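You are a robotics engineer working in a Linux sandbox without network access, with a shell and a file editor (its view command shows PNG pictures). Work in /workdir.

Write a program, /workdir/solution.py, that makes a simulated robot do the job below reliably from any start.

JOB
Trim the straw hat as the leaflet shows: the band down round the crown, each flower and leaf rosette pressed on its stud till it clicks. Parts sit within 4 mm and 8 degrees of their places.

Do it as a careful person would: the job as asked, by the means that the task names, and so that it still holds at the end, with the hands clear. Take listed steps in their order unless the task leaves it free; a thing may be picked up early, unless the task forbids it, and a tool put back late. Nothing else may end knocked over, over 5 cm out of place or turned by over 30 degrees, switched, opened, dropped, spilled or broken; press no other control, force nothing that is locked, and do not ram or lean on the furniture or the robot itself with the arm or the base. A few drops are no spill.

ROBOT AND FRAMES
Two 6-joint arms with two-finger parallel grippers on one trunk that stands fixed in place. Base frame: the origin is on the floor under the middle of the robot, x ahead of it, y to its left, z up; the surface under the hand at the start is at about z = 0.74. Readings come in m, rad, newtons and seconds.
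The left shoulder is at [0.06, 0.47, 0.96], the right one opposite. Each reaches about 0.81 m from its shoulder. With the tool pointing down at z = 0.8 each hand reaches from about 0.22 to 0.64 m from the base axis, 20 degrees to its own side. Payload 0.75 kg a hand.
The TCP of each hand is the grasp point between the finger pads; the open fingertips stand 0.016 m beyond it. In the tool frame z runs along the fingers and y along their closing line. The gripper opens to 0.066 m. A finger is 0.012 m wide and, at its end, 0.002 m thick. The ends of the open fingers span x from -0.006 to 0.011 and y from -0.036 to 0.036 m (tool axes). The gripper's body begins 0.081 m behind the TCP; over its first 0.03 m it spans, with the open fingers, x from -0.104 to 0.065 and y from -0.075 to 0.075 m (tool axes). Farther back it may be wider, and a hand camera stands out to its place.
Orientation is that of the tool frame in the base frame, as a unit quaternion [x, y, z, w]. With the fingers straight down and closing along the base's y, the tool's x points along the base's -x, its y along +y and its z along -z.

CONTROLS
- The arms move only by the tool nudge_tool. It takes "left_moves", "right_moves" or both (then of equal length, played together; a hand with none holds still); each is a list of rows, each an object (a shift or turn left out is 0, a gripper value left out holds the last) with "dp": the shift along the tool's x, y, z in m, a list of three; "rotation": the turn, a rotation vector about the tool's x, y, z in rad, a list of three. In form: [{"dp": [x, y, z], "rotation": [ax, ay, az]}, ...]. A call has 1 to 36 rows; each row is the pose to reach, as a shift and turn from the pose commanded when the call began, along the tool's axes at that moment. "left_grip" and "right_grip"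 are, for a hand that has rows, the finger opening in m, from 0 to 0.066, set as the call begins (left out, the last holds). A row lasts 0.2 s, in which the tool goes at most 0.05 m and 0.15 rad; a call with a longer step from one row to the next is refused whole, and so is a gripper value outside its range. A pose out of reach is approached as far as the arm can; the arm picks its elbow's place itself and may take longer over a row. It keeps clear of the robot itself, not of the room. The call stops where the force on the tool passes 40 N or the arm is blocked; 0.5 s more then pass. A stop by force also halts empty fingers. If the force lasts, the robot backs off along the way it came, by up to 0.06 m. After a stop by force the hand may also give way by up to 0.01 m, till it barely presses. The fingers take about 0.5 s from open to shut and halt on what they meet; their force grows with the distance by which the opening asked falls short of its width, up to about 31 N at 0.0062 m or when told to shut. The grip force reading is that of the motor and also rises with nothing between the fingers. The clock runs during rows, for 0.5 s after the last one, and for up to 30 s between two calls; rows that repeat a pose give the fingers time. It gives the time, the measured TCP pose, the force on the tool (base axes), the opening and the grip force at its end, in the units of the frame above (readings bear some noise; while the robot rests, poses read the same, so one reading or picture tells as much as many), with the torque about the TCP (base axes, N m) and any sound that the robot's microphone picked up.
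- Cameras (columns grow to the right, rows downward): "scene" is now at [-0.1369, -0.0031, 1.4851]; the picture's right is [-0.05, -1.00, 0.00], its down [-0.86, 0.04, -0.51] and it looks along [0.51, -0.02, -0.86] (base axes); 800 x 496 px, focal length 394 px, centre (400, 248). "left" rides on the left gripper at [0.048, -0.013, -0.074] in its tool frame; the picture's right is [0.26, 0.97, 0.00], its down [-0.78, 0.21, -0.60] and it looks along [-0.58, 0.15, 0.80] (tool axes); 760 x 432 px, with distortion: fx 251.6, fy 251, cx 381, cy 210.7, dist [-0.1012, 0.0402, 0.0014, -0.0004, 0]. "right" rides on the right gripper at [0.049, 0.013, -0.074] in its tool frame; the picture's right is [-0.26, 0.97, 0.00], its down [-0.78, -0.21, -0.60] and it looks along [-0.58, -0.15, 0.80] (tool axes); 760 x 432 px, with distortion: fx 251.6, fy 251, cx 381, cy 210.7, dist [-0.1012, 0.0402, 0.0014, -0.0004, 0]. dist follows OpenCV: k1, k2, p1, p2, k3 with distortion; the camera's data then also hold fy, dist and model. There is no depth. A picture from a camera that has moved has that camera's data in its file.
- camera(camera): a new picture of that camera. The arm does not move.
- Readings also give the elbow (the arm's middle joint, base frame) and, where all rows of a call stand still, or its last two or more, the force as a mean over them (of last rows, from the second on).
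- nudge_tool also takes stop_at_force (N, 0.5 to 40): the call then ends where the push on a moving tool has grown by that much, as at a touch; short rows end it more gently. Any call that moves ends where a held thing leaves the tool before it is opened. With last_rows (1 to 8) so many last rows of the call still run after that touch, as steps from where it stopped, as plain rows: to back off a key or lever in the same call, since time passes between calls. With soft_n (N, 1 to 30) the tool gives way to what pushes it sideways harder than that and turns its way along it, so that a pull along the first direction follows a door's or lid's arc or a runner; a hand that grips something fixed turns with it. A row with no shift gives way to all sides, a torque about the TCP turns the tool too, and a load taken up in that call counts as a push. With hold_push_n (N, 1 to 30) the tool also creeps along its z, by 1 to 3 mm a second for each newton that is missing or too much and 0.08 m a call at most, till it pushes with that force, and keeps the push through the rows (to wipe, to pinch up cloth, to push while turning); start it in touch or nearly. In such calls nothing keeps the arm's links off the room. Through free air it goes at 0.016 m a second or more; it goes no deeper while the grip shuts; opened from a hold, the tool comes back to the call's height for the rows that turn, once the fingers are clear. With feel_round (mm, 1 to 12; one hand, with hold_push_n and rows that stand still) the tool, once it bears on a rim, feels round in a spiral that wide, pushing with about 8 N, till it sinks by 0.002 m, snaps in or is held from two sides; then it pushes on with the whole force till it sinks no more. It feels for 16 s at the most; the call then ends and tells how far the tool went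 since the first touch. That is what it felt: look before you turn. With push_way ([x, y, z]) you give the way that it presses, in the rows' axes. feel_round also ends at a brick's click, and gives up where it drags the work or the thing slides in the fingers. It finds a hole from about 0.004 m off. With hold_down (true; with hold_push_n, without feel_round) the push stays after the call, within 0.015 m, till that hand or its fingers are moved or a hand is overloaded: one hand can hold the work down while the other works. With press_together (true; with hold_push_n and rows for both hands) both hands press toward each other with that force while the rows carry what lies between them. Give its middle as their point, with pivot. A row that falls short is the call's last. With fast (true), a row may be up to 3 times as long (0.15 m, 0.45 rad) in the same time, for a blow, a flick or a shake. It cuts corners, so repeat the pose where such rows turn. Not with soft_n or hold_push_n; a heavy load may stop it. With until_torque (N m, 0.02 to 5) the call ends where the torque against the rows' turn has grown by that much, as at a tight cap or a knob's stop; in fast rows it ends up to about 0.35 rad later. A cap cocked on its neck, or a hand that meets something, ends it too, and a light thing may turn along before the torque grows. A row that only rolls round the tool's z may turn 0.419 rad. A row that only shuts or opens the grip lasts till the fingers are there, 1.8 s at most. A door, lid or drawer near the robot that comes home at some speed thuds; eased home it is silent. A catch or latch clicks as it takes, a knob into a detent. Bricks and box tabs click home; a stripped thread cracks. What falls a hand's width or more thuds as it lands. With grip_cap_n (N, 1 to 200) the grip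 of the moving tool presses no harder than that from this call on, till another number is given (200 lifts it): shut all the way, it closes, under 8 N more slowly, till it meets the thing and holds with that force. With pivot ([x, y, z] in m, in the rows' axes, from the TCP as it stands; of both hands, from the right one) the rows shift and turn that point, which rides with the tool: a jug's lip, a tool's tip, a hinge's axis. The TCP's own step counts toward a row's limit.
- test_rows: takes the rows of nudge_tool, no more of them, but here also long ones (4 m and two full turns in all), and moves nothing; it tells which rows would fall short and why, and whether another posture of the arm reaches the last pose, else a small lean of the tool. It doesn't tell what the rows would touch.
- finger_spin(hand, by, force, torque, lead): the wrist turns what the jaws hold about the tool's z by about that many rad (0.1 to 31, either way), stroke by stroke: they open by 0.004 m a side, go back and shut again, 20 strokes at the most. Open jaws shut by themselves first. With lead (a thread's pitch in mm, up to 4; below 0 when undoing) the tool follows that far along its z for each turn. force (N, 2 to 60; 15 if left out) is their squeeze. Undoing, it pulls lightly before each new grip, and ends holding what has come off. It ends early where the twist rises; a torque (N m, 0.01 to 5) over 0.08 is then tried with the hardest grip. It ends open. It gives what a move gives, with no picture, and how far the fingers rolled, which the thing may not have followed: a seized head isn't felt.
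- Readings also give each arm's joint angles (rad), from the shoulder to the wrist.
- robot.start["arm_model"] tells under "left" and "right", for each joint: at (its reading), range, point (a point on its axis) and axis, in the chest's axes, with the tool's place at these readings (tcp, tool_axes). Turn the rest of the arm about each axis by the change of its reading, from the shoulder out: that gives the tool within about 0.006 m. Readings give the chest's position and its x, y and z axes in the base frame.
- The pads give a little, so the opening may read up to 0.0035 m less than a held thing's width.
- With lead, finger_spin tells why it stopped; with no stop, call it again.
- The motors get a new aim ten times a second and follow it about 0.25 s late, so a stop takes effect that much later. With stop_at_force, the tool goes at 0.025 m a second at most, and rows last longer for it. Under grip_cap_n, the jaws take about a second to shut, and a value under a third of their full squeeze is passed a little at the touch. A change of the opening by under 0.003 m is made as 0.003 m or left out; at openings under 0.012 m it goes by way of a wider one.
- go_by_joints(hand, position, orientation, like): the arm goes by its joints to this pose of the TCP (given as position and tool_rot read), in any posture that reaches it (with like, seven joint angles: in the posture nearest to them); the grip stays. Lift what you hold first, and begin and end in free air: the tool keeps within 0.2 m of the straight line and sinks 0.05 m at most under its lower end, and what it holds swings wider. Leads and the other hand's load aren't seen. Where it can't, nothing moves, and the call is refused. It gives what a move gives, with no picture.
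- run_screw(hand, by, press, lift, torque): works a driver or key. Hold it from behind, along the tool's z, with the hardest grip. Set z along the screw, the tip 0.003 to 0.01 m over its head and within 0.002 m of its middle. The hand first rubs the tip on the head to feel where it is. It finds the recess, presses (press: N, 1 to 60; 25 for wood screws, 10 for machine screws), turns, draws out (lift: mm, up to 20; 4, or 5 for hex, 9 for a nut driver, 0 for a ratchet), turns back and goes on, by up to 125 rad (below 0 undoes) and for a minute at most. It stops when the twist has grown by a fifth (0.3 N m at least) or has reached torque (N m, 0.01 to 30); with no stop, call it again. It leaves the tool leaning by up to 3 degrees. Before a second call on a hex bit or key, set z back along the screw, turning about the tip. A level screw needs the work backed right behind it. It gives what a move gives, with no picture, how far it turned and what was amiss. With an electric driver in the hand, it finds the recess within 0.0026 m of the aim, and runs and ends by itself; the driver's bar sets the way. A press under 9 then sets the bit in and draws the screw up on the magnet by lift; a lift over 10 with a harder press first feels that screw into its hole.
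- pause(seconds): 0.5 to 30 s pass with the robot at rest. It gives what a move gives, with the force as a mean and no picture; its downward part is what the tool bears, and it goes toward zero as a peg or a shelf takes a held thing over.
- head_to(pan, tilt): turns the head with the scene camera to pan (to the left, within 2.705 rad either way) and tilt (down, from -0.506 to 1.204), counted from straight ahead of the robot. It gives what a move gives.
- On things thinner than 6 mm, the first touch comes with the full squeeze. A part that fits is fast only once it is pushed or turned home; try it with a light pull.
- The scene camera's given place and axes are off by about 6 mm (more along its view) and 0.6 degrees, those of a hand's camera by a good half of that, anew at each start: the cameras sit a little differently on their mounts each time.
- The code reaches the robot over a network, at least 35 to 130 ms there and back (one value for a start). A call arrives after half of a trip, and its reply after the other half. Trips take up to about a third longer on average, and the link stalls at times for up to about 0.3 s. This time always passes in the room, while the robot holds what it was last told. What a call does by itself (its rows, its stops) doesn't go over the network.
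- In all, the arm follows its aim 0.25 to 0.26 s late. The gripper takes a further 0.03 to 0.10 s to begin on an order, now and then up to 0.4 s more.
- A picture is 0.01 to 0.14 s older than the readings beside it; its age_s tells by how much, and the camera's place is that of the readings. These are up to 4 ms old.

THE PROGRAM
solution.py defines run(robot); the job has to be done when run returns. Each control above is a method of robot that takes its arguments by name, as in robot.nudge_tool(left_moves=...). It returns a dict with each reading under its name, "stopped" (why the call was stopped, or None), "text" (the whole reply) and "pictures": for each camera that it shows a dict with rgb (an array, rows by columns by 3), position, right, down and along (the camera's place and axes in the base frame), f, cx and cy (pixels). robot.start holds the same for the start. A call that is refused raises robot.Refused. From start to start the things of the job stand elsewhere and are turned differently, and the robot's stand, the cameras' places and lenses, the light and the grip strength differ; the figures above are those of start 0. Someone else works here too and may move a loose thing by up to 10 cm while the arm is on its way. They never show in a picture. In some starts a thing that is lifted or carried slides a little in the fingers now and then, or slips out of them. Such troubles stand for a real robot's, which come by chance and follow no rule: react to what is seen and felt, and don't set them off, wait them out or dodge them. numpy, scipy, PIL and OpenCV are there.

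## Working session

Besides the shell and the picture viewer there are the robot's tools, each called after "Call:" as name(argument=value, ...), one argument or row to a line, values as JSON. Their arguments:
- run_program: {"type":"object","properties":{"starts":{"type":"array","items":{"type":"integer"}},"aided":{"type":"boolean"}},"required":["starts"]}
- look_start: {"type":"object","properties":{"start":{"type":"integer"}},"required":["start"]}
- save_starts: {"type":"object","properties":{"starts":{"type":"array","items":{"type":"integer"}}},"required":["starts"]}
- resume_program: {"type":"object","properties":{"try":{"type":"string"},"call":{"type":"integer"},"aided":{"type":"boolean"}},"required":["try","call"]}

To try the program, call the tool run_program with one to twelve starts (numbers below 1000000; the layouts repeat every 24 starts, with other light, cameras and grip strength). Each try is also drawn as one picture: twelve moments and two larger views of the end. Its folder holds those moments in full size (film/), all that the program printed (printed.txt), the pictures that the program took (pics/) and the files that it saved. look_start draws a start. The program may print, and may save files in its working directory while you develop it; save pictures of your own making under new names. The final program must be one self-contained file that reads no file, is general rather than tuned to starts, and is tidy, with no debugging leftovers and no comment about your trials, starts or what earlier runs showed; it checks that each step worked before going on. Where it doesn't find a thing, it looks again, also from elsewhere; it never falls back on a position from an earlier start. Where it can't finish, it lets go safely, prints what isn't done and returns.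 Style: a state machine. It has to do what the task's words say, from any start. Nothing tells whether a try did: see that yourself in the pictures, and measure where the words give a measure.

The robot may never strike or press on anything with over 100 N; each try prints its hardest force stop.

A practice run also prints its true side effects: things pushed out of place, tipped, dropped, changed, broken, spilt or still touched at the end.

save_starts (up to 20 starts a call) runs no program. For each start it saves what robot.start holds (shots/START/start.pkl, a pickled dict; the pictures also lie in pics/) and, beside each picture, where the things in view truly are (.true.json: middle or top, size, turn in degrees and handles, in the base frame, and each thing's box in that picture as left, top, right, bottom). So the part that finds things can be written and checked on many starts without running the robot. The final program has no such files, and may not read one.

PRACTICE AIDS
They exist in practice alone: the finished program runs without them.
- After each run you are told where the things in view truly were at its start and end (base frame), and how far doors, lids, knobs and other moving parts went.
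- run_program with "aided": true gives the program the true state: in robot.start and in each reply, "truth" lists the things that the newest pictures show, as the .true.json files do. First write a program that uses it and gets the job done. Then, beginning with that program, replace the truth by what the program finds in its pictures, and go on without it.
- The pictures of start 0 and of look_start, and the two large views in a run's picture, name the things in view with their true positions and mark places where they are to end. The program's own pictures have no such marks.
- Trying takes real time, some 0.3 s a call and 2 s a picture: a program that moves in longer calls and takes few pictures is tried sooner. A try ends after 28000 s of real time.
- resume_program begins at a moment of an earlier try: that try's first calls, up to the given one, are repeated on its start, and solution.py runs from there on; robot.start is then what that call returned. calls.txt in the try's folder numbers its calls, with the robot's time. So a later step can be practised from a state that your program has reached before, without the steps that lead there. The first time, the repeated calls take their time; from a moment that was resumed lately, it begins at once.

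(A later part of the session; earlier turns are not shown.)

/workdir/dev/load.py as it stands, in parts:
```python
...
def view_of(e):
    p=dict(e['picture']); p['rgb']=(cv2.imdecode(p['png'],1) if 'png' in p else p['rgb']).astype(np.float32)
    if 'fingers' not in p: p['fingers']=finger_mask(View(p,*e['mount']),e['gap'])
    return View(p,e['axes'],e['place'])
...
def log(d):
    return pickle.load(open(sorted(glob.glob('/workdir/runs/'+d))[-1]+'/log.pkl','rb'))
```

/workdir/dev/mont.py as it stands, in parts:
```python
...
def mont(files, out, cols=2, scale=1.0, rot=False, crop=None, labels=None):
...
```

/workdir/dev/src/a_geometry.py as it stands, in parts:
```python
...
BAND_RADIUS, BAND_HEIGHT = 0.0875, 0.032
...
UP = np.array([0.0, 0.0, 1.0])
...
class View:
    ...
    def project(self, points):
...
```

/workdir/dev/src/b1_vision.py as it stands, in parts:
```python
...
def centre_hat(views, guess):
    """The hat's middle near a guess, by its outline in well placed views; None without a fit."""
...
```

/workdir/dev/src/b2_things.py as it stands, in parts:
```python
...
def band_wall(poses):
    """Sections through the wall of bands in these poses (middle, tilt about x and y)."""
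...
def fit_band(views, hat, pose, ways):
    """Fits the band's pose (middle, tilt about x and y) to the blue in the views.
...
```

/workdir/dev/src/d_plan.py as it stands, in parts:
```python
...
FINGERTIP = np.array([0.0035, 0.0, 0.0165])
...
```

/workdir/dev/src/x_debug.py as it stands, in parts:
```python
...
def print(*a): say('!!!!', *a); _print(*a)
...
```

```bash
cd /workdir; cat dev/src/d_plan.py; cat dev/load.py dev/show.py dev/mk.sh; head -30 runs/020_start0/out.txt | cut -c1-260
```

```text
# ---------------------------------------------------------------- choosing poses

def gripper_points(gap):
    """Points over the fingers, the gripper's body and its camera, in the tool frame."""
    points = []
    for back in np.linspace(0.0, 0.096, 13):
        for x in np.linspace(-0.0015 - 0.36 * back, 0.0085 + 0.21 * back, 3):
            points += [[x, side * (gap / 2 + out), 0.016 - back]
                       for side in (-1, 1) for out in (0.0, 0.002 + 0.4 * back)]
    for xs, half_width, zs in (((-0.035, 0.028), 0.075, (-0.081, -0.11)),          # rail
                               ((0.04, 0.065), 0.03, (-0.068, -0.09)),             # camera
                               ((-0.104, -0.07, -0.04), 0.045, (-0.095, -0.14)),   # box
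                               ((-0.03, 0.03), 0.035, (-0.14, -0.19))):            # wrist
        points += [[x, y, z] for x in xs for y in np.linspace(-half_width, half_width, 5) for z in zs]
    return np.array(points)


def ease(angles):
    """A posture's merit: 0 at best, less near full stretch, a straight wrist or the end of the roll."""
    return -np.sum(np.clip([(0.8 - angles[2]) / 0.55, (0.7 - angles[4]) / 0.45,
                            (abs(angles[5]) - 2.4) / 0.55], 0, None) ** 2)


Stance = namedtuple("Stance", "arm place axes merit")


def best_stance(arm, point, spots, yaws, lean, gap, clearance):
    """The best pose that puts a point of the tool on a spot, or None.

    The yaws come in order of liking, with one spot for each or one for all.
    """
    body, best = gripper_points(gap), None
    for rank, (spot, yaw) in enumerate(zip(np.broadcast_to(spots, (len(yaws), 3)), yaws)):
        handicap = 0.5 * rank / len(yaws)
        if best is not None and best.merit > -handicap:
            break
        axes = tool_axes(yaw, lean)
        place = spot - axes @ point
        room = clearance(place + body @ axes.T)
        angles = arm.posture(place, axes) if room > 0 else None
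        if angles is not None and arm.posture(above(place, TRAVEL_HEIGHT), axes) is not None:
            merit = ease(angles) + 2 * (min(room, 0.008) / 0.008 - 1) - handicap
            if best is None or merit > best.merit:
                best = Stance(arm, place, axes, merit)
    return best


def merit_of(*stances):
    return sum(-np.inf if stance is None else stance.merit for stance in stances)


def fan(middle, half, step=np.radians(10)):
    """Directions round a middle one, nearest first."""
    count = int(half / step + 1e-6)
    return middle + step * np.array(sorted(range(-count, count + 1), key=abs))


FINGERTIP = np.array([0.0035, 0.0, 0.0165])
STUD_LEANS = (0.42, 0.55, 0.32)   # at these the camera sees under a held flower
LEANS = STUD_LEANS + (0.68, 0.15, 0.8, 0.0)


def foot_in_hand(lean):
    """Where the underside of a well held flower is in the tool frame."""
    return np.array([0.0035, 0.0, 0.010]) - tool_axes(0.0, lean).T @ (0.012 * UP)


def towed(hat, index, shift):
    """The hat's poses while one of its pins is drawn along a straight line: it trails behind."""
    pin, direction, poses = stud_point(hat, index), hat[2] + index * STUD_STEP, []
    for _ in range(16):
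        pin = pin + shift / 16
        direction += np.cross(heading(direction), shift / 16)[2] / 0.23
        poses.append(np.r_[(pin - STUD_CIRCLE * heading(direction))[:2], direction - index * STUD_STEP])
    return np.array(poses)


class Table:
    """What is known of the things on the table, and where the hands can stand among them."""

    def __init__(self):
        self.hat = self.leaflet = None
        self.flowers = []

    def note(self, view):
        """Takes in the flowers that a view shows, and gives them."""
        found = [flower for flower in find_flowers(view, self.hat)
                 if flower.spot[0] > 0.1 and self.off_leaflet(flower.spot[None]) > 0]
        for flower in found:
            same = [known for known in self.flowers if apart(known.spot, flower.spot) < 0.025]
            if all(flower.doubt < 1.2 * known.doubt for known in same):
                self.forget(flower.spot)
                self.flowers.append(flower)
        return found

    def forget(self, spot):
        self.flowers = [known for known in self.flowers if apart(known.spot, spot) >= 0.025]

    def flower_on(self, index):
        """The flower that stands on a stud, or None."""
        stud = stud_point(self.hat, index)
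        return next((flower for flower in self.flowers if apart(flower.spot, stud) < 0.008), None)

    def off_leaflet(self, points):
        if self.leaflet is None:
            return np.inf
        offset, height = points[:, :2] - self.leaflet[:2], points[:, 2] - TABLE
        back, side = offset @ heading(self.leaflet[2])[:2], offset @ heading(self.leaflet[2] + np.pi / 2)[:2]
        return np.max([np.abs(side) - LEAFLET_WIDTH / 2 - 0.01, LEAFLET_SLANT * height - back,
                       height - LEAFLET_HEIGHT], 0).min()

    def clearance(self, but=None):
        """A function that tells how far points stay from all things, but for a flower at this spot."""
        posts = np.array([[*self.hat[:2], BRIM_RADIUS, -0.004], [*self.hat[:2], CROWN_RADIUS, CROWN_HEIGHT - 0.004],
                          [*self.hat[:2], BAND_RADIUS + 0.001, BRIM_HEIGHT + BAND_HEIGHT]]
                         + [[*flower.spot[:2], flower.kind.width / 2, flower.spot[2] - TABLE + flower.kind.height]
                            for flower in self.flowers if but is None or apart(flower.spot, but) > 0.02])

        def clearance(points):
            height = points[:, 2] - TABLE
            beside = apart(points[:, None], posts) - posts[:, 2]
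            return min(np.maximum(beside, height[:, None] - posts[:, 3]).min(), self.off_leaflet(points),
                       np.maximum(points[:, 0] - STAND_EDGE, height - STAND_HEIGHT).min() - 0.01,
                       points[:, 1].min() - SIDE_WALL)
        return clearance

    def hat_views(self, arm):
        """Poses from which a hand sees the hat, from different sides and at different leans."""
        home = bearing(arm.chain.shoulder[:2] - self.hat[:2])
        for aside, radius, height, lean in ((0, 0.16, 0.17, 0.05), (50, 0.17, 0.12, 0.45), (-30, 0.18, 0.12, 0.3),
                                            (-60, 0.15, 0.125, 0.1), (25, 0.13, 0.125, 0.0), (-50, 0.17, 0.115, 0.45),
                                            (0, 0.2, 0.115, 0.2), (-15, 0.15, 0.115, 0.35), (75, 0.15, 0.125, 0.2)):
            outward = home - arm.side * np.radians(aside)
            stance = best_stance(arm, np.zeros(3), above(self.hat, height) + radius * heading(outward),
                                 fan(outward + np.pi, 0.55), lean, WIDE_OPEN, self.clearance())
            if stance is not None:
                yield stance

    def flower_stance(self, arm, kind, spot, lean, point=None):
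        """The pose for taking a flower up from a spot, or for setting it down there."""
        return best_stance(arm, foot_in_hand(lean) if point is None else point, spot,
                           fan(bearing(spot - arm.chain.shoulder), np.pi), lean, kind.width + 0.012,
                           self.clearance(spot))

    def stud_stance(self, arm, index, lean, point=None):
        """The pose for pressing a flower onto a stud."""
        stud = stud_point(self.hat, index, SEAT_HEIGHT)
        return best_stance(arm, foot_in_hand(lean) if point is None else point, stud,
                           fan(bearing(self.hat[:2] - stud[:2]), 1.25), lean, KIND_ON[index].width + 0.005,
                           self.clearance(stud))

    def band_stance(self, arm, middle, lean):
        """The pose for holding the band by its wall, with its middle on the side that the camera sees."""
        outwards = fan(bearing(arm.chain.shoulder - middle), np.pi)
        spots = [middle + BAND_RADIUS * heading(outward) + 0.004 * UP for outward in outwards]
        return best_stance(arm, FINGERTIP, spots, outwards + arm.side * np.pi / 2, lean, 0.03, self.clearance())

    def pin_stance(self, arm, hat, index, height):
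        """The pose for holding a stud's pin."""
        axes = tool_axes(hat[2] + index * STUD_STEP + np.pi)
        place = stud_point(hat, index, height) - axes @ FINGERTIP
        angles = arm.posture(place, axes)
        return None if angles is None else Stance(arm, place, axes, ease(angles))

    def best_stroke(self, arms, free_studs):
        """The pull on a pin that best brings the hat round to face the robot: (arm, stud, path) or None."""
        def cost(hat):
            return (np.sum(((hat[:2] - [0.45, -0.01]) / [0.03, 0.06]) ** 2) + (wrap(hat[2] - np.pi) / 0.3) ** 2
                    + sum(0.16 < apart(flower.spot, self.hat) and apart(flower.spot, hat) < 0.162
                          for flower in self.flowers))

        strokes = [(index, towed(self.hat, index, length * heading(way)))
                   for index in free_studs for way in np.arange(12) * np.pi / 6 for length in (0.03, 0.06, 0.1)]
        brim = np.array([above(BRIM_RADIUS * heading(angle), 0.0) for angle in np.arange(24) * np.pi / 12])
        body, clearance = gripper_points(0.024), self.clearance()
        for index, path in sorted(strokes, key=lambda stroke: cost(stroke[1][-1])):
            if cost(path[-1]) > cost(self.hat) - 0.2:
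                break
            if path[-1, 0] < min(self.hat[0], 0.37) or self.off_leaflet(brim + [*path[-1, :2], 0]) < 0.01:
                continue
            for arm in arms:
                stances = [self.pin_stance(arm, hat, index, height)
                           for hat, height in ((self.hat, 0.007), (path[-1], 0.007), (self.hat, 0.12), (path[-1], 0.12))]
                if merit_of(*stances) > -2.0 and clearance(stances[0].place + body @ stances[0].axes.T) > 0:
                    end = stances[1].place + body @ stances[1].axes.T
                    if stances[1].place[0] > STAND_EDGE + 0.07 and self.off_leaflet(end) > 0.01:
                        return arm, index, path
        return None
import sys,pickle,time,glob; sys.path.insert(0,'/workdir/dev')
from mont import mont
import os
for f in sorted(glob.glob('/workdir/dev/src/[a-f]*.py')): exec(compile(open(f).read(),f,'exec'))
np.set_printoptions(precision=2,suppress=True,linewidth=200)
NAMES={'red hat rose':RED,'pink hat rose':PINK,'white blossom':WHITE,'blue anemone':BLUE,'leaf rosette':LEAF}
def view_of(e):
    p=dict(e['picture']); p['rgb']=(cv2.imdecode(p['png'],1) if 'png' in p else p['rgb']).astype(np.float32)
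    if 'fingers' not in p: p['fingers']=finger_mask(View(p,*e['mount']),e['gap'])
    return View(p,e['axes'],e['place'])
def hat_of(T):
    t=[t for t in T if t['name']=='straw hat'][0]; return np.r_[t['centre'][:2],np.radians(t['yaw']-90)]
def log(d):
    return pickle.load(open(sorted(glob.glob('/workdir/runs/'+d))[-1]+'/log.pkl','rb'))
from load import *
import argparse
a=argparse.ArgumentParser(); a.add_argument('d'); a.add_argument('ix',nargs='+',type=int); a.add_argument('-c',type=int,default=3); a.add_argument('-s',type=float,default=1); a.add_argument('--crop',default='200,60,560,400')
x=a.parse_args(); L=log(x.d)
mont([view_of(L[i]).rgb for i in x.ix],'/tmp/a.png',x.c,x.s,True,tuple(map(int,x.crop.split(','))) if x.crop!='0' else None,[f"{i} {L[i]['tag']}" for i in x.ix])
#!/bin/bash
cd /workdir/dev/src; cat [a-f]*.py $(for x in "$@"; do echo $x.py; done) > /workdir/solution.py; python -m py_compile /workdir/solution.py; wc -l /workdir/solution.py
t=0 call=0 pic=0 prepare
t=11 call=8 pic=0 calibrate_arms
   cal 10 10 [494.3   1.6]
   cal 11 11 [494.    1.3]
   cal 12 12 [494.    1.3]
   cal 12 12 [497.  -1.]
   hat [497.  -1.] 177.1 true ([0.491, 0.004], 178.0)
   leaflet [700. -70.   0.] (0.6855, -0.06, 1.0) band [404.3 274.4 755.8  -0.   -0. ] [0.394, 0.277, 0.756]
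   flowers 9 pin[656 347 740] blu[ 278 -417  740] red[ 493 -318  740] pin[ 444 -423  740] lea[ 494 -234  740] whi[ 524 -417  740] lea[ 394 -202  740] whi[ 300 -127  740] blu[564 239 740]
t=148 call=105 pic=20 fetch_band
t=183 call=114 pic=21 lower_band
   held band [485.5  -4.5 869.2  -1.    0.9] ([0.486, 0.002, 0.868], 1)
t=209 call=128 pic=23 check_band
!!!! check_band: the band is not round the crown
t=250 call=150 pic=27 recover
t=250 call=150 pic=27 survey
   hat [497.5  -1.6] 177.0 true ([0.491, 0.003], 178.0)
   leaflet [700. -70.   0.] (0.6855, -0.06, 1.0) band None [0.497, 0.003, 0.807]
   flowers 9 pin[655 347 740] blu[563 239 740] blu[ 278 -416  740] whi[ 300 -128  740] pin[ 444 -422  740] whi[ 524 -417  740] red[ 492 -318  740] lea[ 494 -234  740] lea[ 394 -202  740]
t=353 call=224 pic=43 survey
   hat [497.4  -1.6] 177.0 true ([0.491, 0.003], 178.0)
   leaflet [700.  -65.   -1.5] (0.6855, -0.06, 1.0) band [503.5  -5.1 798.1  -3.4  16.9] [0.497, 0.003, 0.807]
   flowers 9 pin[656 347 740] blu[ 279 -417  740] red[ 492 -317  740] pin[ 444 -422  740] whi[ 524 -417  740] lea[ 494 -234  740] lea[ 394 -202  740] whi[ 300 -127  740] blu[563 239 740]
t=465 call=297 pic=59 fetch_band
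t=465 call=297 pic=59 turn_hat
   stroke ('left', 0, array([445.3, -16.2, 184.4]))
   hat [445.6 -17.2] 183.3 true ([0.44, -0.013], 184.0)
t=564 call=347 pic=69 fetch_band
!!!! fetch_band: the band is not where it was
t=583 call=354 pic=70 recover
```

```bash
cd /workdir; cat dev/src/b1_vision.py
```

```text
# ---------------------------------------------------------------- the cameras

def colour_gains(view):
    """The gains on red, green and blue that make the table grey."""
    pixels = view.project([[x, y, TABLE] for x in np.arange(0.25, 0.7, 0.01) for y in np.arange(-0.55, 0.4, 0.01)])
    columns, rows = pixels[view.contains(pixels)].astype(int).T
    colours = view.rgb[rows, columns].astype(np.float32)
    colours = colours[(colours.min(1) > 60) & (colours.max(1) < np.minimum(1.45 * colours.min(1), 250))]
    if len(colours) < 30:
        return np.ones(3, np.float32)
    return np.median(colours[:, 1:2] / colours, axis=0)


def finger_edges(gap):
    """The finger edges that the hand camera sees: (start, end, side), in the tool frame."""
    edges = []
    for side in (-1, 1):
        def corner(x, y, z):
            return np.array([x / 1000, side * (gap / 2 + y / 1000), z / 1000])
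        edges += [(corner(-15.56, 3.75, -24.74), corner(-1.27, -0.17, 15.26), side),
                  (corner(-1.27, -0.17, 15.26), corner(8.42, -0.17, 15.26), side),
                  (corner(8.42, 2.12, 15.26), corner(11.78, 8.59, -0.74), side)]
    return edges


def edge_offsets(profiles, offsets, span):
    """The sub-pixel place and the height of the steepest rise along each profile."""
    rise = profiles[:, span:] - profiles[:, :-span]
    weight = np.clip(rise - 0.6 * rise.max(1, keepdims=True), 0, None)
    middles = (offsets[span:] + offsets[:-span]) / 2
    return (weight * middles).sum(1) / (weight.sum(1) + 1e-9), rise.max(1)


def fit_camera_mount(view, gap):
    """Corrects a view in the tool frame by its empty fingers. Gives (view, share of edge found)."""
    edges = finger_edges(gap)
    points, normals, owner = [], [], []
    for index, (start, end, side) in enumerate(edges):
        shares = np.linspace(0.2, 0.8, 10) if index % 3 == 1 else np.linspace(0.08, 0.92, 24)
        line = start + (end - start) * shares[:, None]
        way = unit(view.project(line + 0.01 * (end - start)) - view.project(line))
        points.append(line)
        normals.append(side * np.c_[way[:, 1], -way[:, 0]])
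        owner += [index] * len(line)
    points, normals, owner = np.vstack(points), np.vstack(normals), np.array(owner)
    grey = cv2.GaussianBlur(view.rgb.astype(np.float32).mean(2), (0, 0), 0.6)

    steps = np.arange(-0.0135, 0.0136, 0.0015)
    shifts = np.stack(np.meshgrid(steps, steps, steps), -1).reshape(-1, 3)
    pixels = view.project(points[None, ::2] - shifts[:, None])
    level = np.log(grey + 20)
    contrast = sample(level, pixels + 4 * normals[::2]) - sample(level, pixels - 4 * normals[::2])
    change = np.r_[shifts[np.clip(contrast, -0.5, 0.5).mean(1).argmax()], np.zeros(3)]

    def misfit(change, rays, lines):
        moved = view.shifted(change)
        planes = unit(np.array([np.cross(a - moved.place, b - moved.place) for a, b, _ in edges]))
        return np.r_[np.sum((rays @ moved.axes.T) * planes[lines], 1) * view.focal[0],
                     change / np.repeat([0.016, 0.013], 3)]

    for width in (7, 4, 3):
        pixels = view.shifted(change).project(points)
        offsets = np.arange(-width, width + 0.01, 0.25)
        profiles = sample(grey, pixels[:, None] + normals[:, None] * offsets[:, None])
        found, rise = edge_offsets(profiles, offsets, 8)
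        good = rise > 12
        rays = view.local_rays((pixels + normals * found[:, None])[good])
        fit = least_squares(misfit, change, args=(rays, owner[good]), loss="cauchy", f_scale=0.5,
                            x_scale="jac")
        change = fit.x
    return view.shifted(change), np.sum(np.abs(fit.fun[:-6]) < 0.6) / len(points)


def finger_mask(mount, gap):
    """Where the fingers cover the picture of a view in the tool frame."""
    mask = np.zeros(mount.rgb.shape[:2], np.uint8)
    for side in (-1, 1):
        points = [[x, side * (gap / 2 + out), 0.017 - back] for back in np.linspace(0, 0.075, 16)
                  for x in (-0.003 - 0.38 * back, 0.010 + 0.21 * back) for out in (-0.001, 0.004 + 0.55 * back)]
        cv2.fillConvexPoly(mask, cv2.convexHull(mount.project(points).astype(np.int32)), 1)
    return mask > 0


# ---------------------------------------------------------------- the table from above

PLAN_MIDDLE, PLAN_HALF, PLAN_STEP = np.array([0.5, -0.05]), 0.55, 0.005


def table_plan(views, images, height):
    """The mean of the views' images, laid on a level; pixels of value 0 do not count."""
    plans = np.array([view.plan(above(PLAN_MIDDLE, height), PLAN_HALF, PLAN_STEP, image)
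                      for view, image in zip(views, images)])
    return plans.sum(0) / (np.abs(plans).sum(0) + 0.5)


def disc(radius):
    steps = np.arange(-32, 33) * PLAN_STEP
    return (np.hypot(*np.meshgrid(steps, steps)) < radius).astype(np.float32)


def peak(plan, height):
    row, column = np.unravel_index(plan.argmax(), plan.shape)
    return above(PLAN_MIDDLE - PLAN_HALF + PLAN_STEP * np.array([column, row]), height)


# ---------------------------------------------------------------- the hat

def spot_hat(views):
    """The rough middle of the round patch of straw colour, or None."""
    masks = [view.marks((blue < -0.3) & (np.abs(red - 0.1) < 0.2))
             for view in views for red, blue in [view.tints()]]
    round_patch = disc(BRIM_RADIUS)
    score = cv2.filter2D(table_plan(views, masks, 0.02), -1, round_patch / round_patch.sum())
    return peak(score, 0.0)[:2] if score.max() > 0.15 else None


def straw_outline(view, hat):
    """Rays (camera frame) along the hat's outline where the bare table lies behind it."""
    image = cv2.GaussianBlur(view.rgb.astype(np.float32), (0, 0), 0.6)
    yellow = np.log((image[..., 1] + 8) / (image[..., 2] + 8))
    light = image.mean(2)
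    plain = (light > 65) & (yellow < 0.25)
    if plain.sum() < 500:
        return np.zeros((0, 3))
    table = np.median(yellow[plain])
    mask = cv2.morphologyEx(((yellow > table + 0.25) & (light > 33)).astype(np.uint8),
                            cv2.MORPH_OPEN, np.ones((3, 3)))
    tint = image[..., 1] - image[..., 2] * np.exp(table)
    offsets = np.arange(-5, 5.01, 0.25)
    outline = [np.zeros((0, 2))]
    for contour in cv2.findContours(mask, cv2.RETR_EXTERNAL, cv2.CHAIN_APPROX_NONE)[0]:
        area = cv2.contourArea(contour, True)
        if abs(area) < 3000:
            continue
        line = gaussian_filter1d(contour[:, 0].astype(float), 3, axis=0, mode="wrap")
        way = unit(np.roll(line, -1, 0) - np.roll(line, 1, 0))
        outward = np.sign(area) * np.c_[way[:, 1], -way[:, 0]]
        across = line[:, None] + outward[:, None] * offsets[:, None]
        profiles = sample(tint, across)
        found, _ = edge_offsets(-profiles, offsets, 4)
        good = ((sample(light, across[:, -1]) > 55) & (np.abs(profiles[:, -1]) < 8)
                & (np.abs(found) < 3) & view.contains(line))
        outline.append((line + outward * found[:, None])[good][::3])
    rays = view.local_rays(np.vstack(outline))
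    return rays[np.abs(outline_misfit(view, rays, hat, metric=True)) < 0.13]


def outline_misfit(view, rays, hat, metric=False):
    """How far outside the hat's surface each ray passes, in pixels or in metres."""
    rays = rays @ view.axes.T
    reach = (TABLE + HAT_PROFILE[:, 1] - view.place[2]) / np.minimum(rays[:, 2:], -1e-3)
    spots = view.place[:2] + rays[:, None, :2] * reach[..., None] - hat[:2]
    outside = np.linalg.norm(spots, axis=2) - HAT_PROFILE[:, 0]
    row, nearest = np.arange(len(rays)), outside.argmin(1)
    if metric:
        return outside[row, nearest]
    radial = unit(spots[row, nearest])
    normal = unit(np.cross(np.c_[-radial[:, 1], radial[:, 0], np.zeros(len(rays))], rays))
    slant = np.abs(np.sum(normal[:, :2] * radial, 1))
    return outside[row, nearest] * slant / reach[row, nearest] * view.focal[0]


def find_stud(view, guess, search):
    """Looks for the rim of a stud's disc near a point. Gives its middle, or None."""
    step = 0.0004
    patch = view.plan(guess, search + 0.011, step)
    level = np.log(cv2.GaussianBlur(patch, (0, 0), 1.0) + 8)
    colour = np.dstack([level[..., 1] - level[..., 2], level[..., 0] - level[..., 1], level[..., 1]])
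    usable = (patch[..., 0] > 50) & (colour[..., 0] > 0.5 * np.median(colour[..., 0]) - 0.5)
    usable = cv2.erode(usable.astype(np.uint8), np.ones((7, 7))) > 0
    if usable.mean() < 0.3:
        return None
    grain = np.vstack([(colour[5:] - colour[:-5])[usable[5:] & usable[:-5]],
                       (colour[:, 5:] - colour[:, :-5])[usable[:, 5:] & usable[:, :-5]]])
    typical = grain
    for _ in range(4):
        whiten = np.linalg.cholesky(np.linalg.inv(typical.T @ typical / len(typical) + 2e-5 * np.eye(3)))
        typical = grain[np.sum((grain @ whiten) ** 2, 1) < 9]
    colour, usable = (colour @ whiten).astype(np.float32), usable.astype(np.float32)

    count = int(round(search / step))
    corner = patch.shape[0] // 2 - count

    def displaced(image, offset):
        warp = np.c_[np.eye(2), corner + offset / step]
        return cv2.warpAffine(image, warp, (2 * count + 1,) * 2,
                              flags=cv2.INTER_LINEAR | cv2.WARP_INVERSE_MAP)

    sight = guess - view.place
    pin_hides_rim = np.linalg.norm(sight[:2]) > -0.4 * sight[2]
    scores = []
    for angle in np.arange(32) * np.pi / 16:
        way = heading(angle)[:2]
        if pin_hides_rim and way @ unit(sight[:2]) > 0.85:
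            continue
        jump = (displaced(colour, way * (STUD_DISC_RADIUS + 0.0007))
                - displaced(colour, way * (STUD_DISC_RADIUS - 0.0007)))
        scores.append(displaced(usable, way * STUD_DISC_RADIUS) * np.log1p(np.sum(jump ** 2, 2) / 3))
    score = cv2.GaussianBlur(np.mean(scores, 0), (0, 0), 0.7)
    row, column = np.unravel_index(score.argmax(), score.shape)
    if min(row, column) == 0 or max(row, column) == 2 * count or score.max() - np.median(score) < 1.15:
        return None
    peak = [index + 0.5 * (a - c) / (a - 2 * b + c) - count
            for index, (a, b, c) in ((column, score[row, column - 1:column + 2]),
                                     (row, score[row - 1:row + 2, column]))]
    return guess + step * np.r_[peak, 0.0]


def behind_crown(view, hat, points):
    """Whether the crown stands between the camera and these points."""
    start, way = points[..., :2] - hat[:2], view.place[:2] - points[..., :2]
    top = (TABLE + CROWN_HEIGHT - points[..., 2]) / (view.place[2] - points[..., 2])
    nearest = np.clip(-np.sum(start * way, -1) / (np.sum(way * way, -1) + 1e-12), 0, np.maximum(top, 0))
    return (top > 0) & (np.linalg.norm(start + way * nearest[..., None], axis=-1) < CROWN_RADIUS - 0.001)


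def in_sight(view, hat, point):
    """Whether a view shows the brim round this point well enough to tell a stud there."""
    around = point + 0.009 * np.array([heading(angle) for angle in np.arange(6) * np.pi / 3])
    return (np.linalg.norm(point - view.place) < 0.27 and view.shows(view.project(around)).all()
            and not behind_crown(view, hat, around).any())


def stud_near(view, hat, guess, search):
    """A stud close to a point, if one shows on the circle of studs; else None."""
    stud = find_stud(view, guess, search) if in_sight(view, hat, guess) else None
    return stud if stud is not None and abs(apart(stud, hat) - STUD_CIRCLE) < 0.003 else None


def centre_hat(views, guess):
    """The hat's middle near a guess, by its outline in well placed views; None without a fit."""
    outlines = [straw_outline(view, guess) for view in views]
    if sum(map(len, outlines)) < 40:
        return None

    def misfit(middle):
        return np.concatenate([outline_misfit(view, rays, middle) for view, rays in zip(views, outlines)])

    middle = guess[:2]
    for scale in (10, 1.5):
        fit = least_squares(misfit, middle, loss="cauchy", f_scale=scale, x_scale=0.001)
        middle = fit.x
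    return middle if np.sum(np.abs(fit.fun) < 2.5) > max(30, 0.4 * len(fit.fun)) else None


def hat_direction(views, middle, flowers):
    """The direction of the middle stud, by the studs, flowers and bare places on the brim; or None."""
    placed = [flower for flower in flowers if abs(apart(flower.spot, middle) - STUD_CIRCLE) < 0.008]
    studs = [stud_near(view, middle, stud_point([*middle, 0.0], index), 0.017)
             for view in views for index in np.arange(0, 12, 0.5)]
    marks = [stud for stud in studs if stud is not None] * 3 + [flower.spot for flower in placed]
    if len(marks) < 5:
        return None
    phases = np.array([12 * bearing(mark[:2] - middle) for mark in marks])
    phase = np.angle(np.sum(np.exp(1j * phases)))
    hat = np.r_[middle, (phase + np.median(wrap(phases - phase))) / 12]

    scores = np.zeros(12)
    for slot in range(12):
        point, indices = stud_point(hat, slot), (slot - np.arange(12) + 6) % 12 - 6
        near = [flower for flower in flowers if apart(flower.spot, point) < 0.04]
        for flower in near:
            if apart(flower.spot, point) < 0.012:
                scores += [2 * (KIND_ON.get(index) is flower.kind) for index in indices]
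        if not near:
            votes = [-0.4 if stud_near(view, hat, point, 0.007) is None else 1.0
                     for view in views if in_sight(view, hat, point)]
            scores += np.clip(sum(votes), -1, 1) * np.where(np.abs(indices) <= 4, 1, -1)
    second, best = np.argsort(scores)[-2:]
    return hat[2] + best * STUD_STEP if scores[best] - scores[second] > 1.5 else None


def fit_hat(view, hat, doubt, free_studs=()):
    """Places a hand camera against the hat by its outline and its free studs.

    doubt is the expected error of the view's place and turn. Gives the corrected view and the
    information matrix that the picture holds on it; None without a good fit.
    """
    rays = straw_outline(view, hat)
    if len(rays) < 40:
        return None
    seen = {}

    def misfit(change):
        moved = view.shifted(change)
        studs = [2 * (moved.project(stud_point(hat, index)) - pixel) for index, pixel in seen.items()]
        return np.concatenate([outline_misfit(moved, rays, hat)] + studs
                              + [0.3 * change / np.repeat(doubt, 3)])

    def solve(change, scales):
        for scale in scales:
            fit = least_squares(misfit, change, loss="cauchy", f_scale=scale, x_scale="jac", max_nfev=25)
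            change = fit.x
        return fit

    fit = solve(np.zeros(6), (8, 2, 0.5))
    rays = rays[np.abs(fit.fun[:len(rays)]) < 1.0]
    if len(rays) < 40:
        return None
    moved = view.shifted(fit.x)
    turns = {}
    for index in free_studs:
        guess = stud_point(hat, index)
        stud = stud_near(moved, hat, guess, 0.01)
        if stud is not None:
            seen[index] = moved.project(stud)
            turns[index] = wrap(bearing(guess[:2] - hat[:2]) - bearing(stud[:2] - hat[:2]))
    change = fit.x
    if seen:
        turn = sorted(turns.values())[len(turns) // 2]
        seen = {index: pixel for index, pixel in seen.items() if abs(turns[index] - turn) < 0.02}
        spin, middle = expm(turn * UP), above(hat, 0.0)
        change = np.r_[middle + spin @ (moved.place - middle) - view.place, logm(spin @ expm(change[3:]))]
    fit = solve(change, (2, 0.7))
    slope = fit.jac[:-6]
    return view.shifted(fit.x), slope.T @ slope / 0.3 ** 2


# ---------------------------------------------------------------- a flower in the fingers

def find_foot(view, guess, search, doubt):
    """Finds the middle of the underside of an upright flower's green foot by its front rim.

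    doubt is the expected error of the guess along the line of sight. Gives None without a fit.
    """
    image = cv2.GaussianBlur(view.rgb.astype(np.float32), (0, 0), 0.6)
    soft = cv2.GaussianBlur(image, (0, 0), 1.0) + 6
    green = np.clip(np.log(soft[..., 1] / np.maximum(0.93 * soft[..., 0], 1.15 * soft[..., 2])), -0.05, 0.2)
    sight = unit(guess - view.place)
    side = unit(np.cross(UP, sight))
    angles = bearing(-sight) + np.radians(np.arange(-84, 85, 4))
    rim = FOOT_RADIUS * np.array([heading(angle) for angle in angles])

    def outline(middle):
        pixels = view.project(middle + rim)
        way = unit(np.gradient(pixels, axis=0))
        outward = np.c_[way[:, 1], -way[:, 0]]
        return pixels, outward * np.sign(np.sum(outward * (pixels - view.project(middle))))

    steps = np.arange(-search, search + 1e-6, 0.0005)
    shifts = (steps[:, None, None] * side + steps[None, :, None] * np.cross(sight, side)).reshape(-1, 3)
    outward = outline(guess)[1][5:-5]
    pixels = view.project(guess + shifts[:, None] + rim[5:-5])
    score = (sample(green, pixels - 2.5 * outward) - sample(green, pixels + 2.5 * outward)).mean(1)
    if score.max() < 0.09:
        return None
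    middle = guess + shifts[score.argmax()]

    def misfit(middle, edges):
        pixels, outward = outline(middle)
        return np.r_[np.sum((edges - pixels) * outward, 1)[good], 0.3 * (middle - guess) @ sight / doubt]

    for width in (4, 3, 3):
        pixels, outward = outline(middle)
        offsets = np.arange(-width, width + 0.01, 0.25)
        across = pixels[:, None] + outward[:, None] * offsets[:, None]
        found, rise = edge_offsets(sample(image[..., 0] + image[..., 1], across), offsets, 6)
        edges = pixels + outward * found[:, None]
        beyond = sample(soft[..., 1], edges + 3 * outward) / sample(soft[..., 0], edges + 3 * outward)
        good = ((sample(green, edges - 2.5 * outward) > 0.04) & (beyond > 0.65) & (beyond < 1.08)
                & (rise > 0.4 * np.median(rise)))
        if good.sum() < 18:
            return None
        fit = least_squares(misfit, middle, args=(edges,), loss="cauchy", f_scale=0.4, x_scale=0.001)
        middle = fit.x
    return middle if np.sum(np.abs(fit.fun) < 0.6) >= 18 else None
```

```bash
cd /workdir/dev; rm -f /tmp/a.png; python show.py '020*' 20 21 22 23 24 25 -c 3 -s 0.8 --crop 0; grep -n "" ../runs/020_start0/calls.txt | sed -n 112,132p | cut -c1-200; ls ../runs/020_start0 ../runs/020_start0/film
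```

```text
112:112 176.8 s nudge_tool
113:113 178.9 s nudge_tool
114:114 182.9 s nudge_tool
115:115 187.3 s nudge_tool
116:116 188.5 s nudge_tool
117:117 193.2 s nudge_tool
118:118 194.4 s nudge_tool
119:119 194.4 s camera
120:120 194.6 s camera
121:121 197.4 s nudge_tool
122:122 199.0 s nudge_tool
123:123 200.4 s nudge_tool
124:124 201.5 s nudge_tool
125:125 202.7 s nudge_tool
126:126 206.1 s nudge_tool
127:127 207.8 s nudge_tool
128:128 209.4 s nudge_tool
129:129 216.2 s nudge_tool
130:130 217.4 s nudge_tool
131:131 221.0 s nudge_tool
132:132 222.2 s nudge_tool
../runs/020_start0:
calls.txt
film
film.png
log.pkl
out.txt
pics
printed.txt
solution.py

../runs/020_start0/film:
00_0s.png
01_46s.png
02_102s.png
03_146s.png
04_249s.png
05_390s.png
06_601s.png
07_783s.png
08_974s.png
09_1143s.png
10_1409s.png
11_1678s.png
```

View /tmp/a.png

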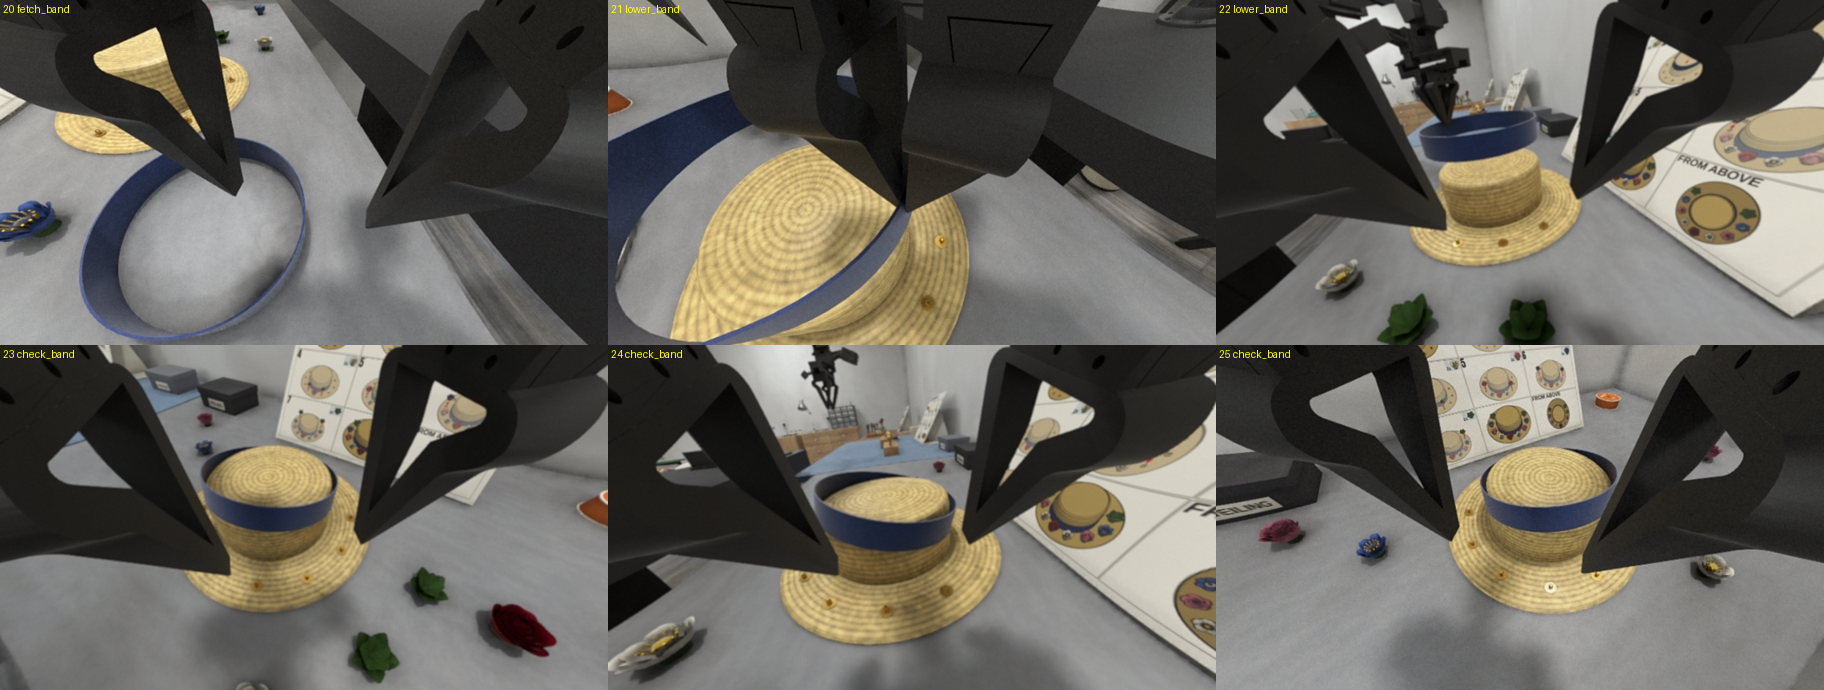

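```bash
cd /workdir/dev; cat > m.py <<'E'
from load import *
L=log('020*')
V=[view_of(L[i]) for i in (21,22)]
hat=L[21]['hat']; print(hat, L[21]['p'], L[21]['R'])
for i in (21,22): print([ (t['centre'],t['tilt']) for t in L[i]['truth'] if t['name'] in('blue hat band','straw hat')])
print('centre_hat',centre_hat(V,hat),centre_hat(V[:1],hat),centre_hat(V[1:],hat))
p,R=L[21]['p'],L[21]['R']
mid=p+R@(FINGERTIP+[0,BAND_RADIUS,0])-0.004*UP; print('mid',mid*1000)
W=np.diag([0.008, 0.008, 0.006, 0.06, 0.06])
res=[]
for vs in (V,V[:1],V[1:]):
    f=fit_band(vs,hat,np.r_[mid,0,0],W); print(None if f is None else f*[1e3,1e3,1e3,57,57]); res.append(f)
ims=[]
for v in V:
    im=cv2.resize(v.rgb.clip(0,255).astype(np.uint8),None,fx=2,fy=2)
    for pose,c in ((res[0],(255,0,0)),(np.r_[.492,-.003,.868,0,0],(0,255,0))):
        for q in v.project(band_wall(pose[None])[0][:,[0,2]].reshape(-1,3)):
            if abs(q).max()<2000: cv2.circle(im,tuple((q*2+.5).astype(int).tolist()),2,c,-1)
    ims.append(im)
mont(ims,'/tmp/a.png',1,1,True,None,['',''])
E
rm -f /tmp/a.png; python m.py
```

```text
[ 0.5  -0.    3.09] [0.44 0.06 0.89] [[ 0.74  0.68 -0.  ]
 [ 0.68 -0.74  0.01]
 [ 0.   -0.01 -1.  ]]
[([0.491, 0.004, 0.778], 0), ([0.486, 0.002, 0.868], 1)]
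[([0.491, 0.004, 0.778], 0), ([0.486, 0.002, 0.868], 1)]
centre_hat [ 0.5 -0. ] [ 0.5 -0. ] [ 0.5 -0. ]
mid [497.28   0.52 868.15]
[485.45  -4.51 869.4   -1.1    1.27]
[495.79  -4.84 865.2   -0.28  -0.55]
[484.64  -2.97 869.19  -1.83   1.18]
```

View /tmp/a.png

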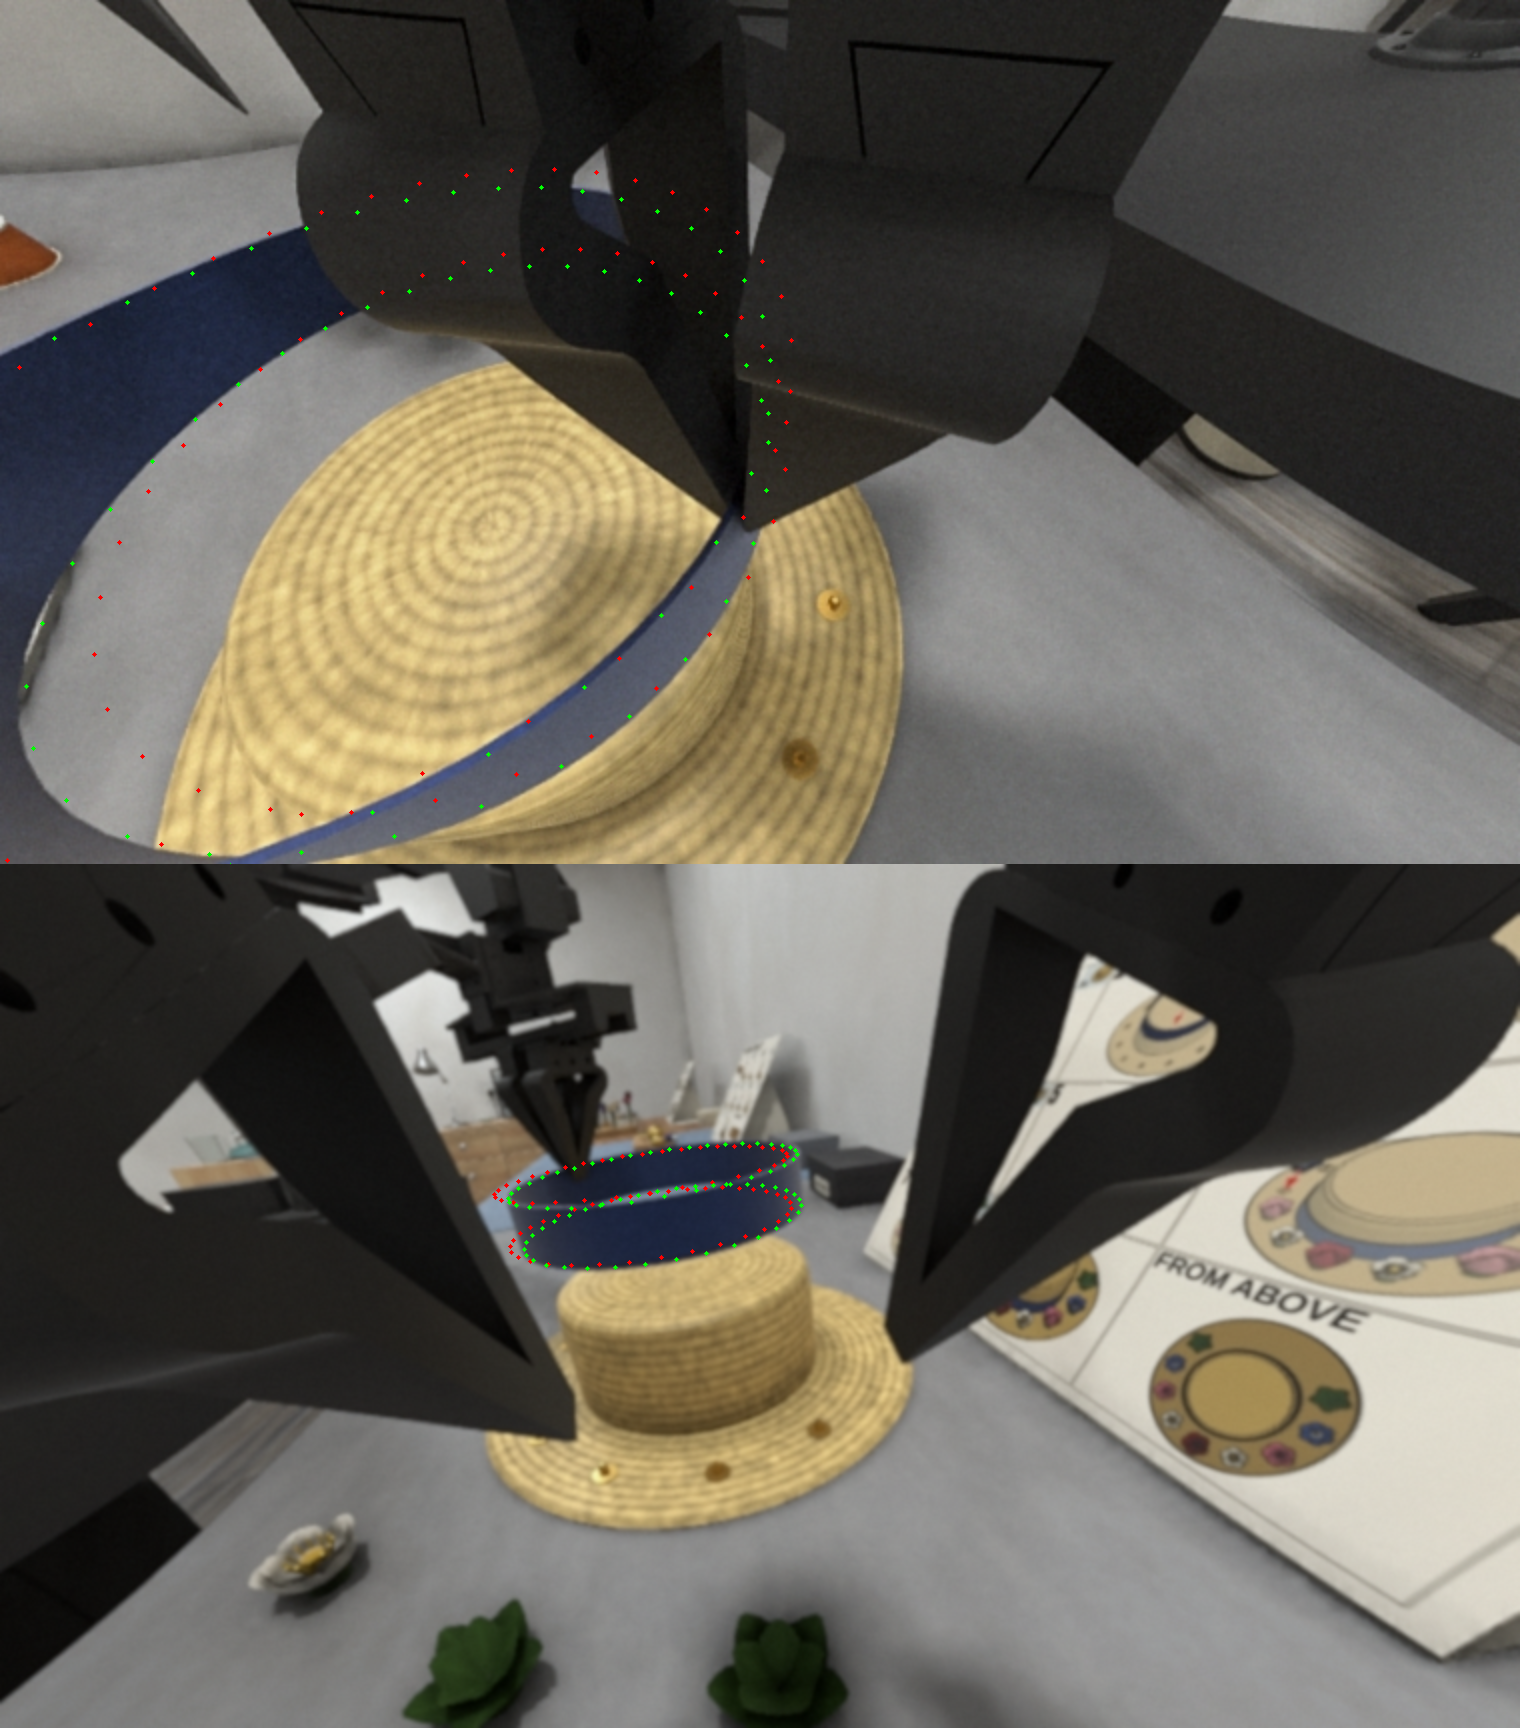

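```bash
cd /workdir/dev; cat > m.py <<'E'
from load import *
for d in sorted(glob.glob('/workdir/runs/*/log.pkl')):
    L=pickle.load(open(d,'rb'))
    try:
        s=[]; last=None
        for i,e in enumerate(L):
            if not isinstance(e,dict) or 'truth' not in e: continue
            b=[t for t in e['truth'] if t['name']=='blue hat band']
            if b:
                k=(tuple(b[0]['centre']),b[0]['tilt'])
                if last is None or np.abs(np.array(k[0])-last[0]).max()>.003: s.append(f"{i}:{e.get('tag')}{k}")
                last=k
        print(d.split('/')[3],len(L),list(L[0].keys())[:12] if 0 else '',*s)
    except Exception as ex: print(d,ex)
E
python m.py | cut -c1-400
```

```text
004_start4 22 
005_start8 44 
006_start13 145 
006_start17 143 
006_start8 149 
009_start8 32  0:hover((0.332, 0.304, 0.756), 0)
010_start8 18  0:platform((0.332, 0.304, 0.756), 0)
011_start8 48  0:hover((0.332, 0.304, 0.756), 0)
012_start8 48  0:hover((0.332, 0.304, 0.756), 0)
013_start8 0 
014_start8 0 
015_start9 22  0:pin hover((0.318, 0.264, 0.756), 0) 16:band grip((0.326, 0.264, 0.756), 0) 17:band up((0.326, 0.264, 0.875), 0) 18:band over((0.465, -0.051, 0.848), 2) 19:band lower((0.469, -0.05, 0.811), 2) 20:band lower2((0.469, -0.05, 0.804), 2) 21:band free((0.469, -0.049, 0.76), 0)
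016_start0 3  0:side((0.394, 0.277, 0.756), 0)
017_start10 24  0:cal((0.428, 0.359, 0.756), 0)
017_start11 24  0:cal((0.354, 0.256, 0.756), 0)
017_start12 23  0:cal((0.401, 0.217, 0.756), 0)
017_start13 24  0:cal((0.358, 0.24, 0.756), 0)
017_start2 22  0:cal((0.363, 0.367, 0.756), 0)
017_start20 23  0:cal((0.29, 0.297, 0.756), 0)
017_start21 23  0:cal((0.395, 0.27, 0.756), 0)
017_start9 24  0:cal((0.318, 0.264, 0.756), 0)
018_start0 0 
019_start0 54  0:calibrate_arms((0.394, 0.277, 0.756), 0)
020_start0 169  0:calibrate_arms((0.394, 0.277, 0.756), 0) 21:lower_band((0.486, 0.002, 0.868), 1) 23:check_band((0.497, 0.003, 0.807), 15) 61:turn_hat((0.445, -0.013, 0.806), 15) 140:fetch_flower((0.441, -0.014, 0.806), 15) 153:fetch_flower((0.437, -0.011, 0.804), 12)
```

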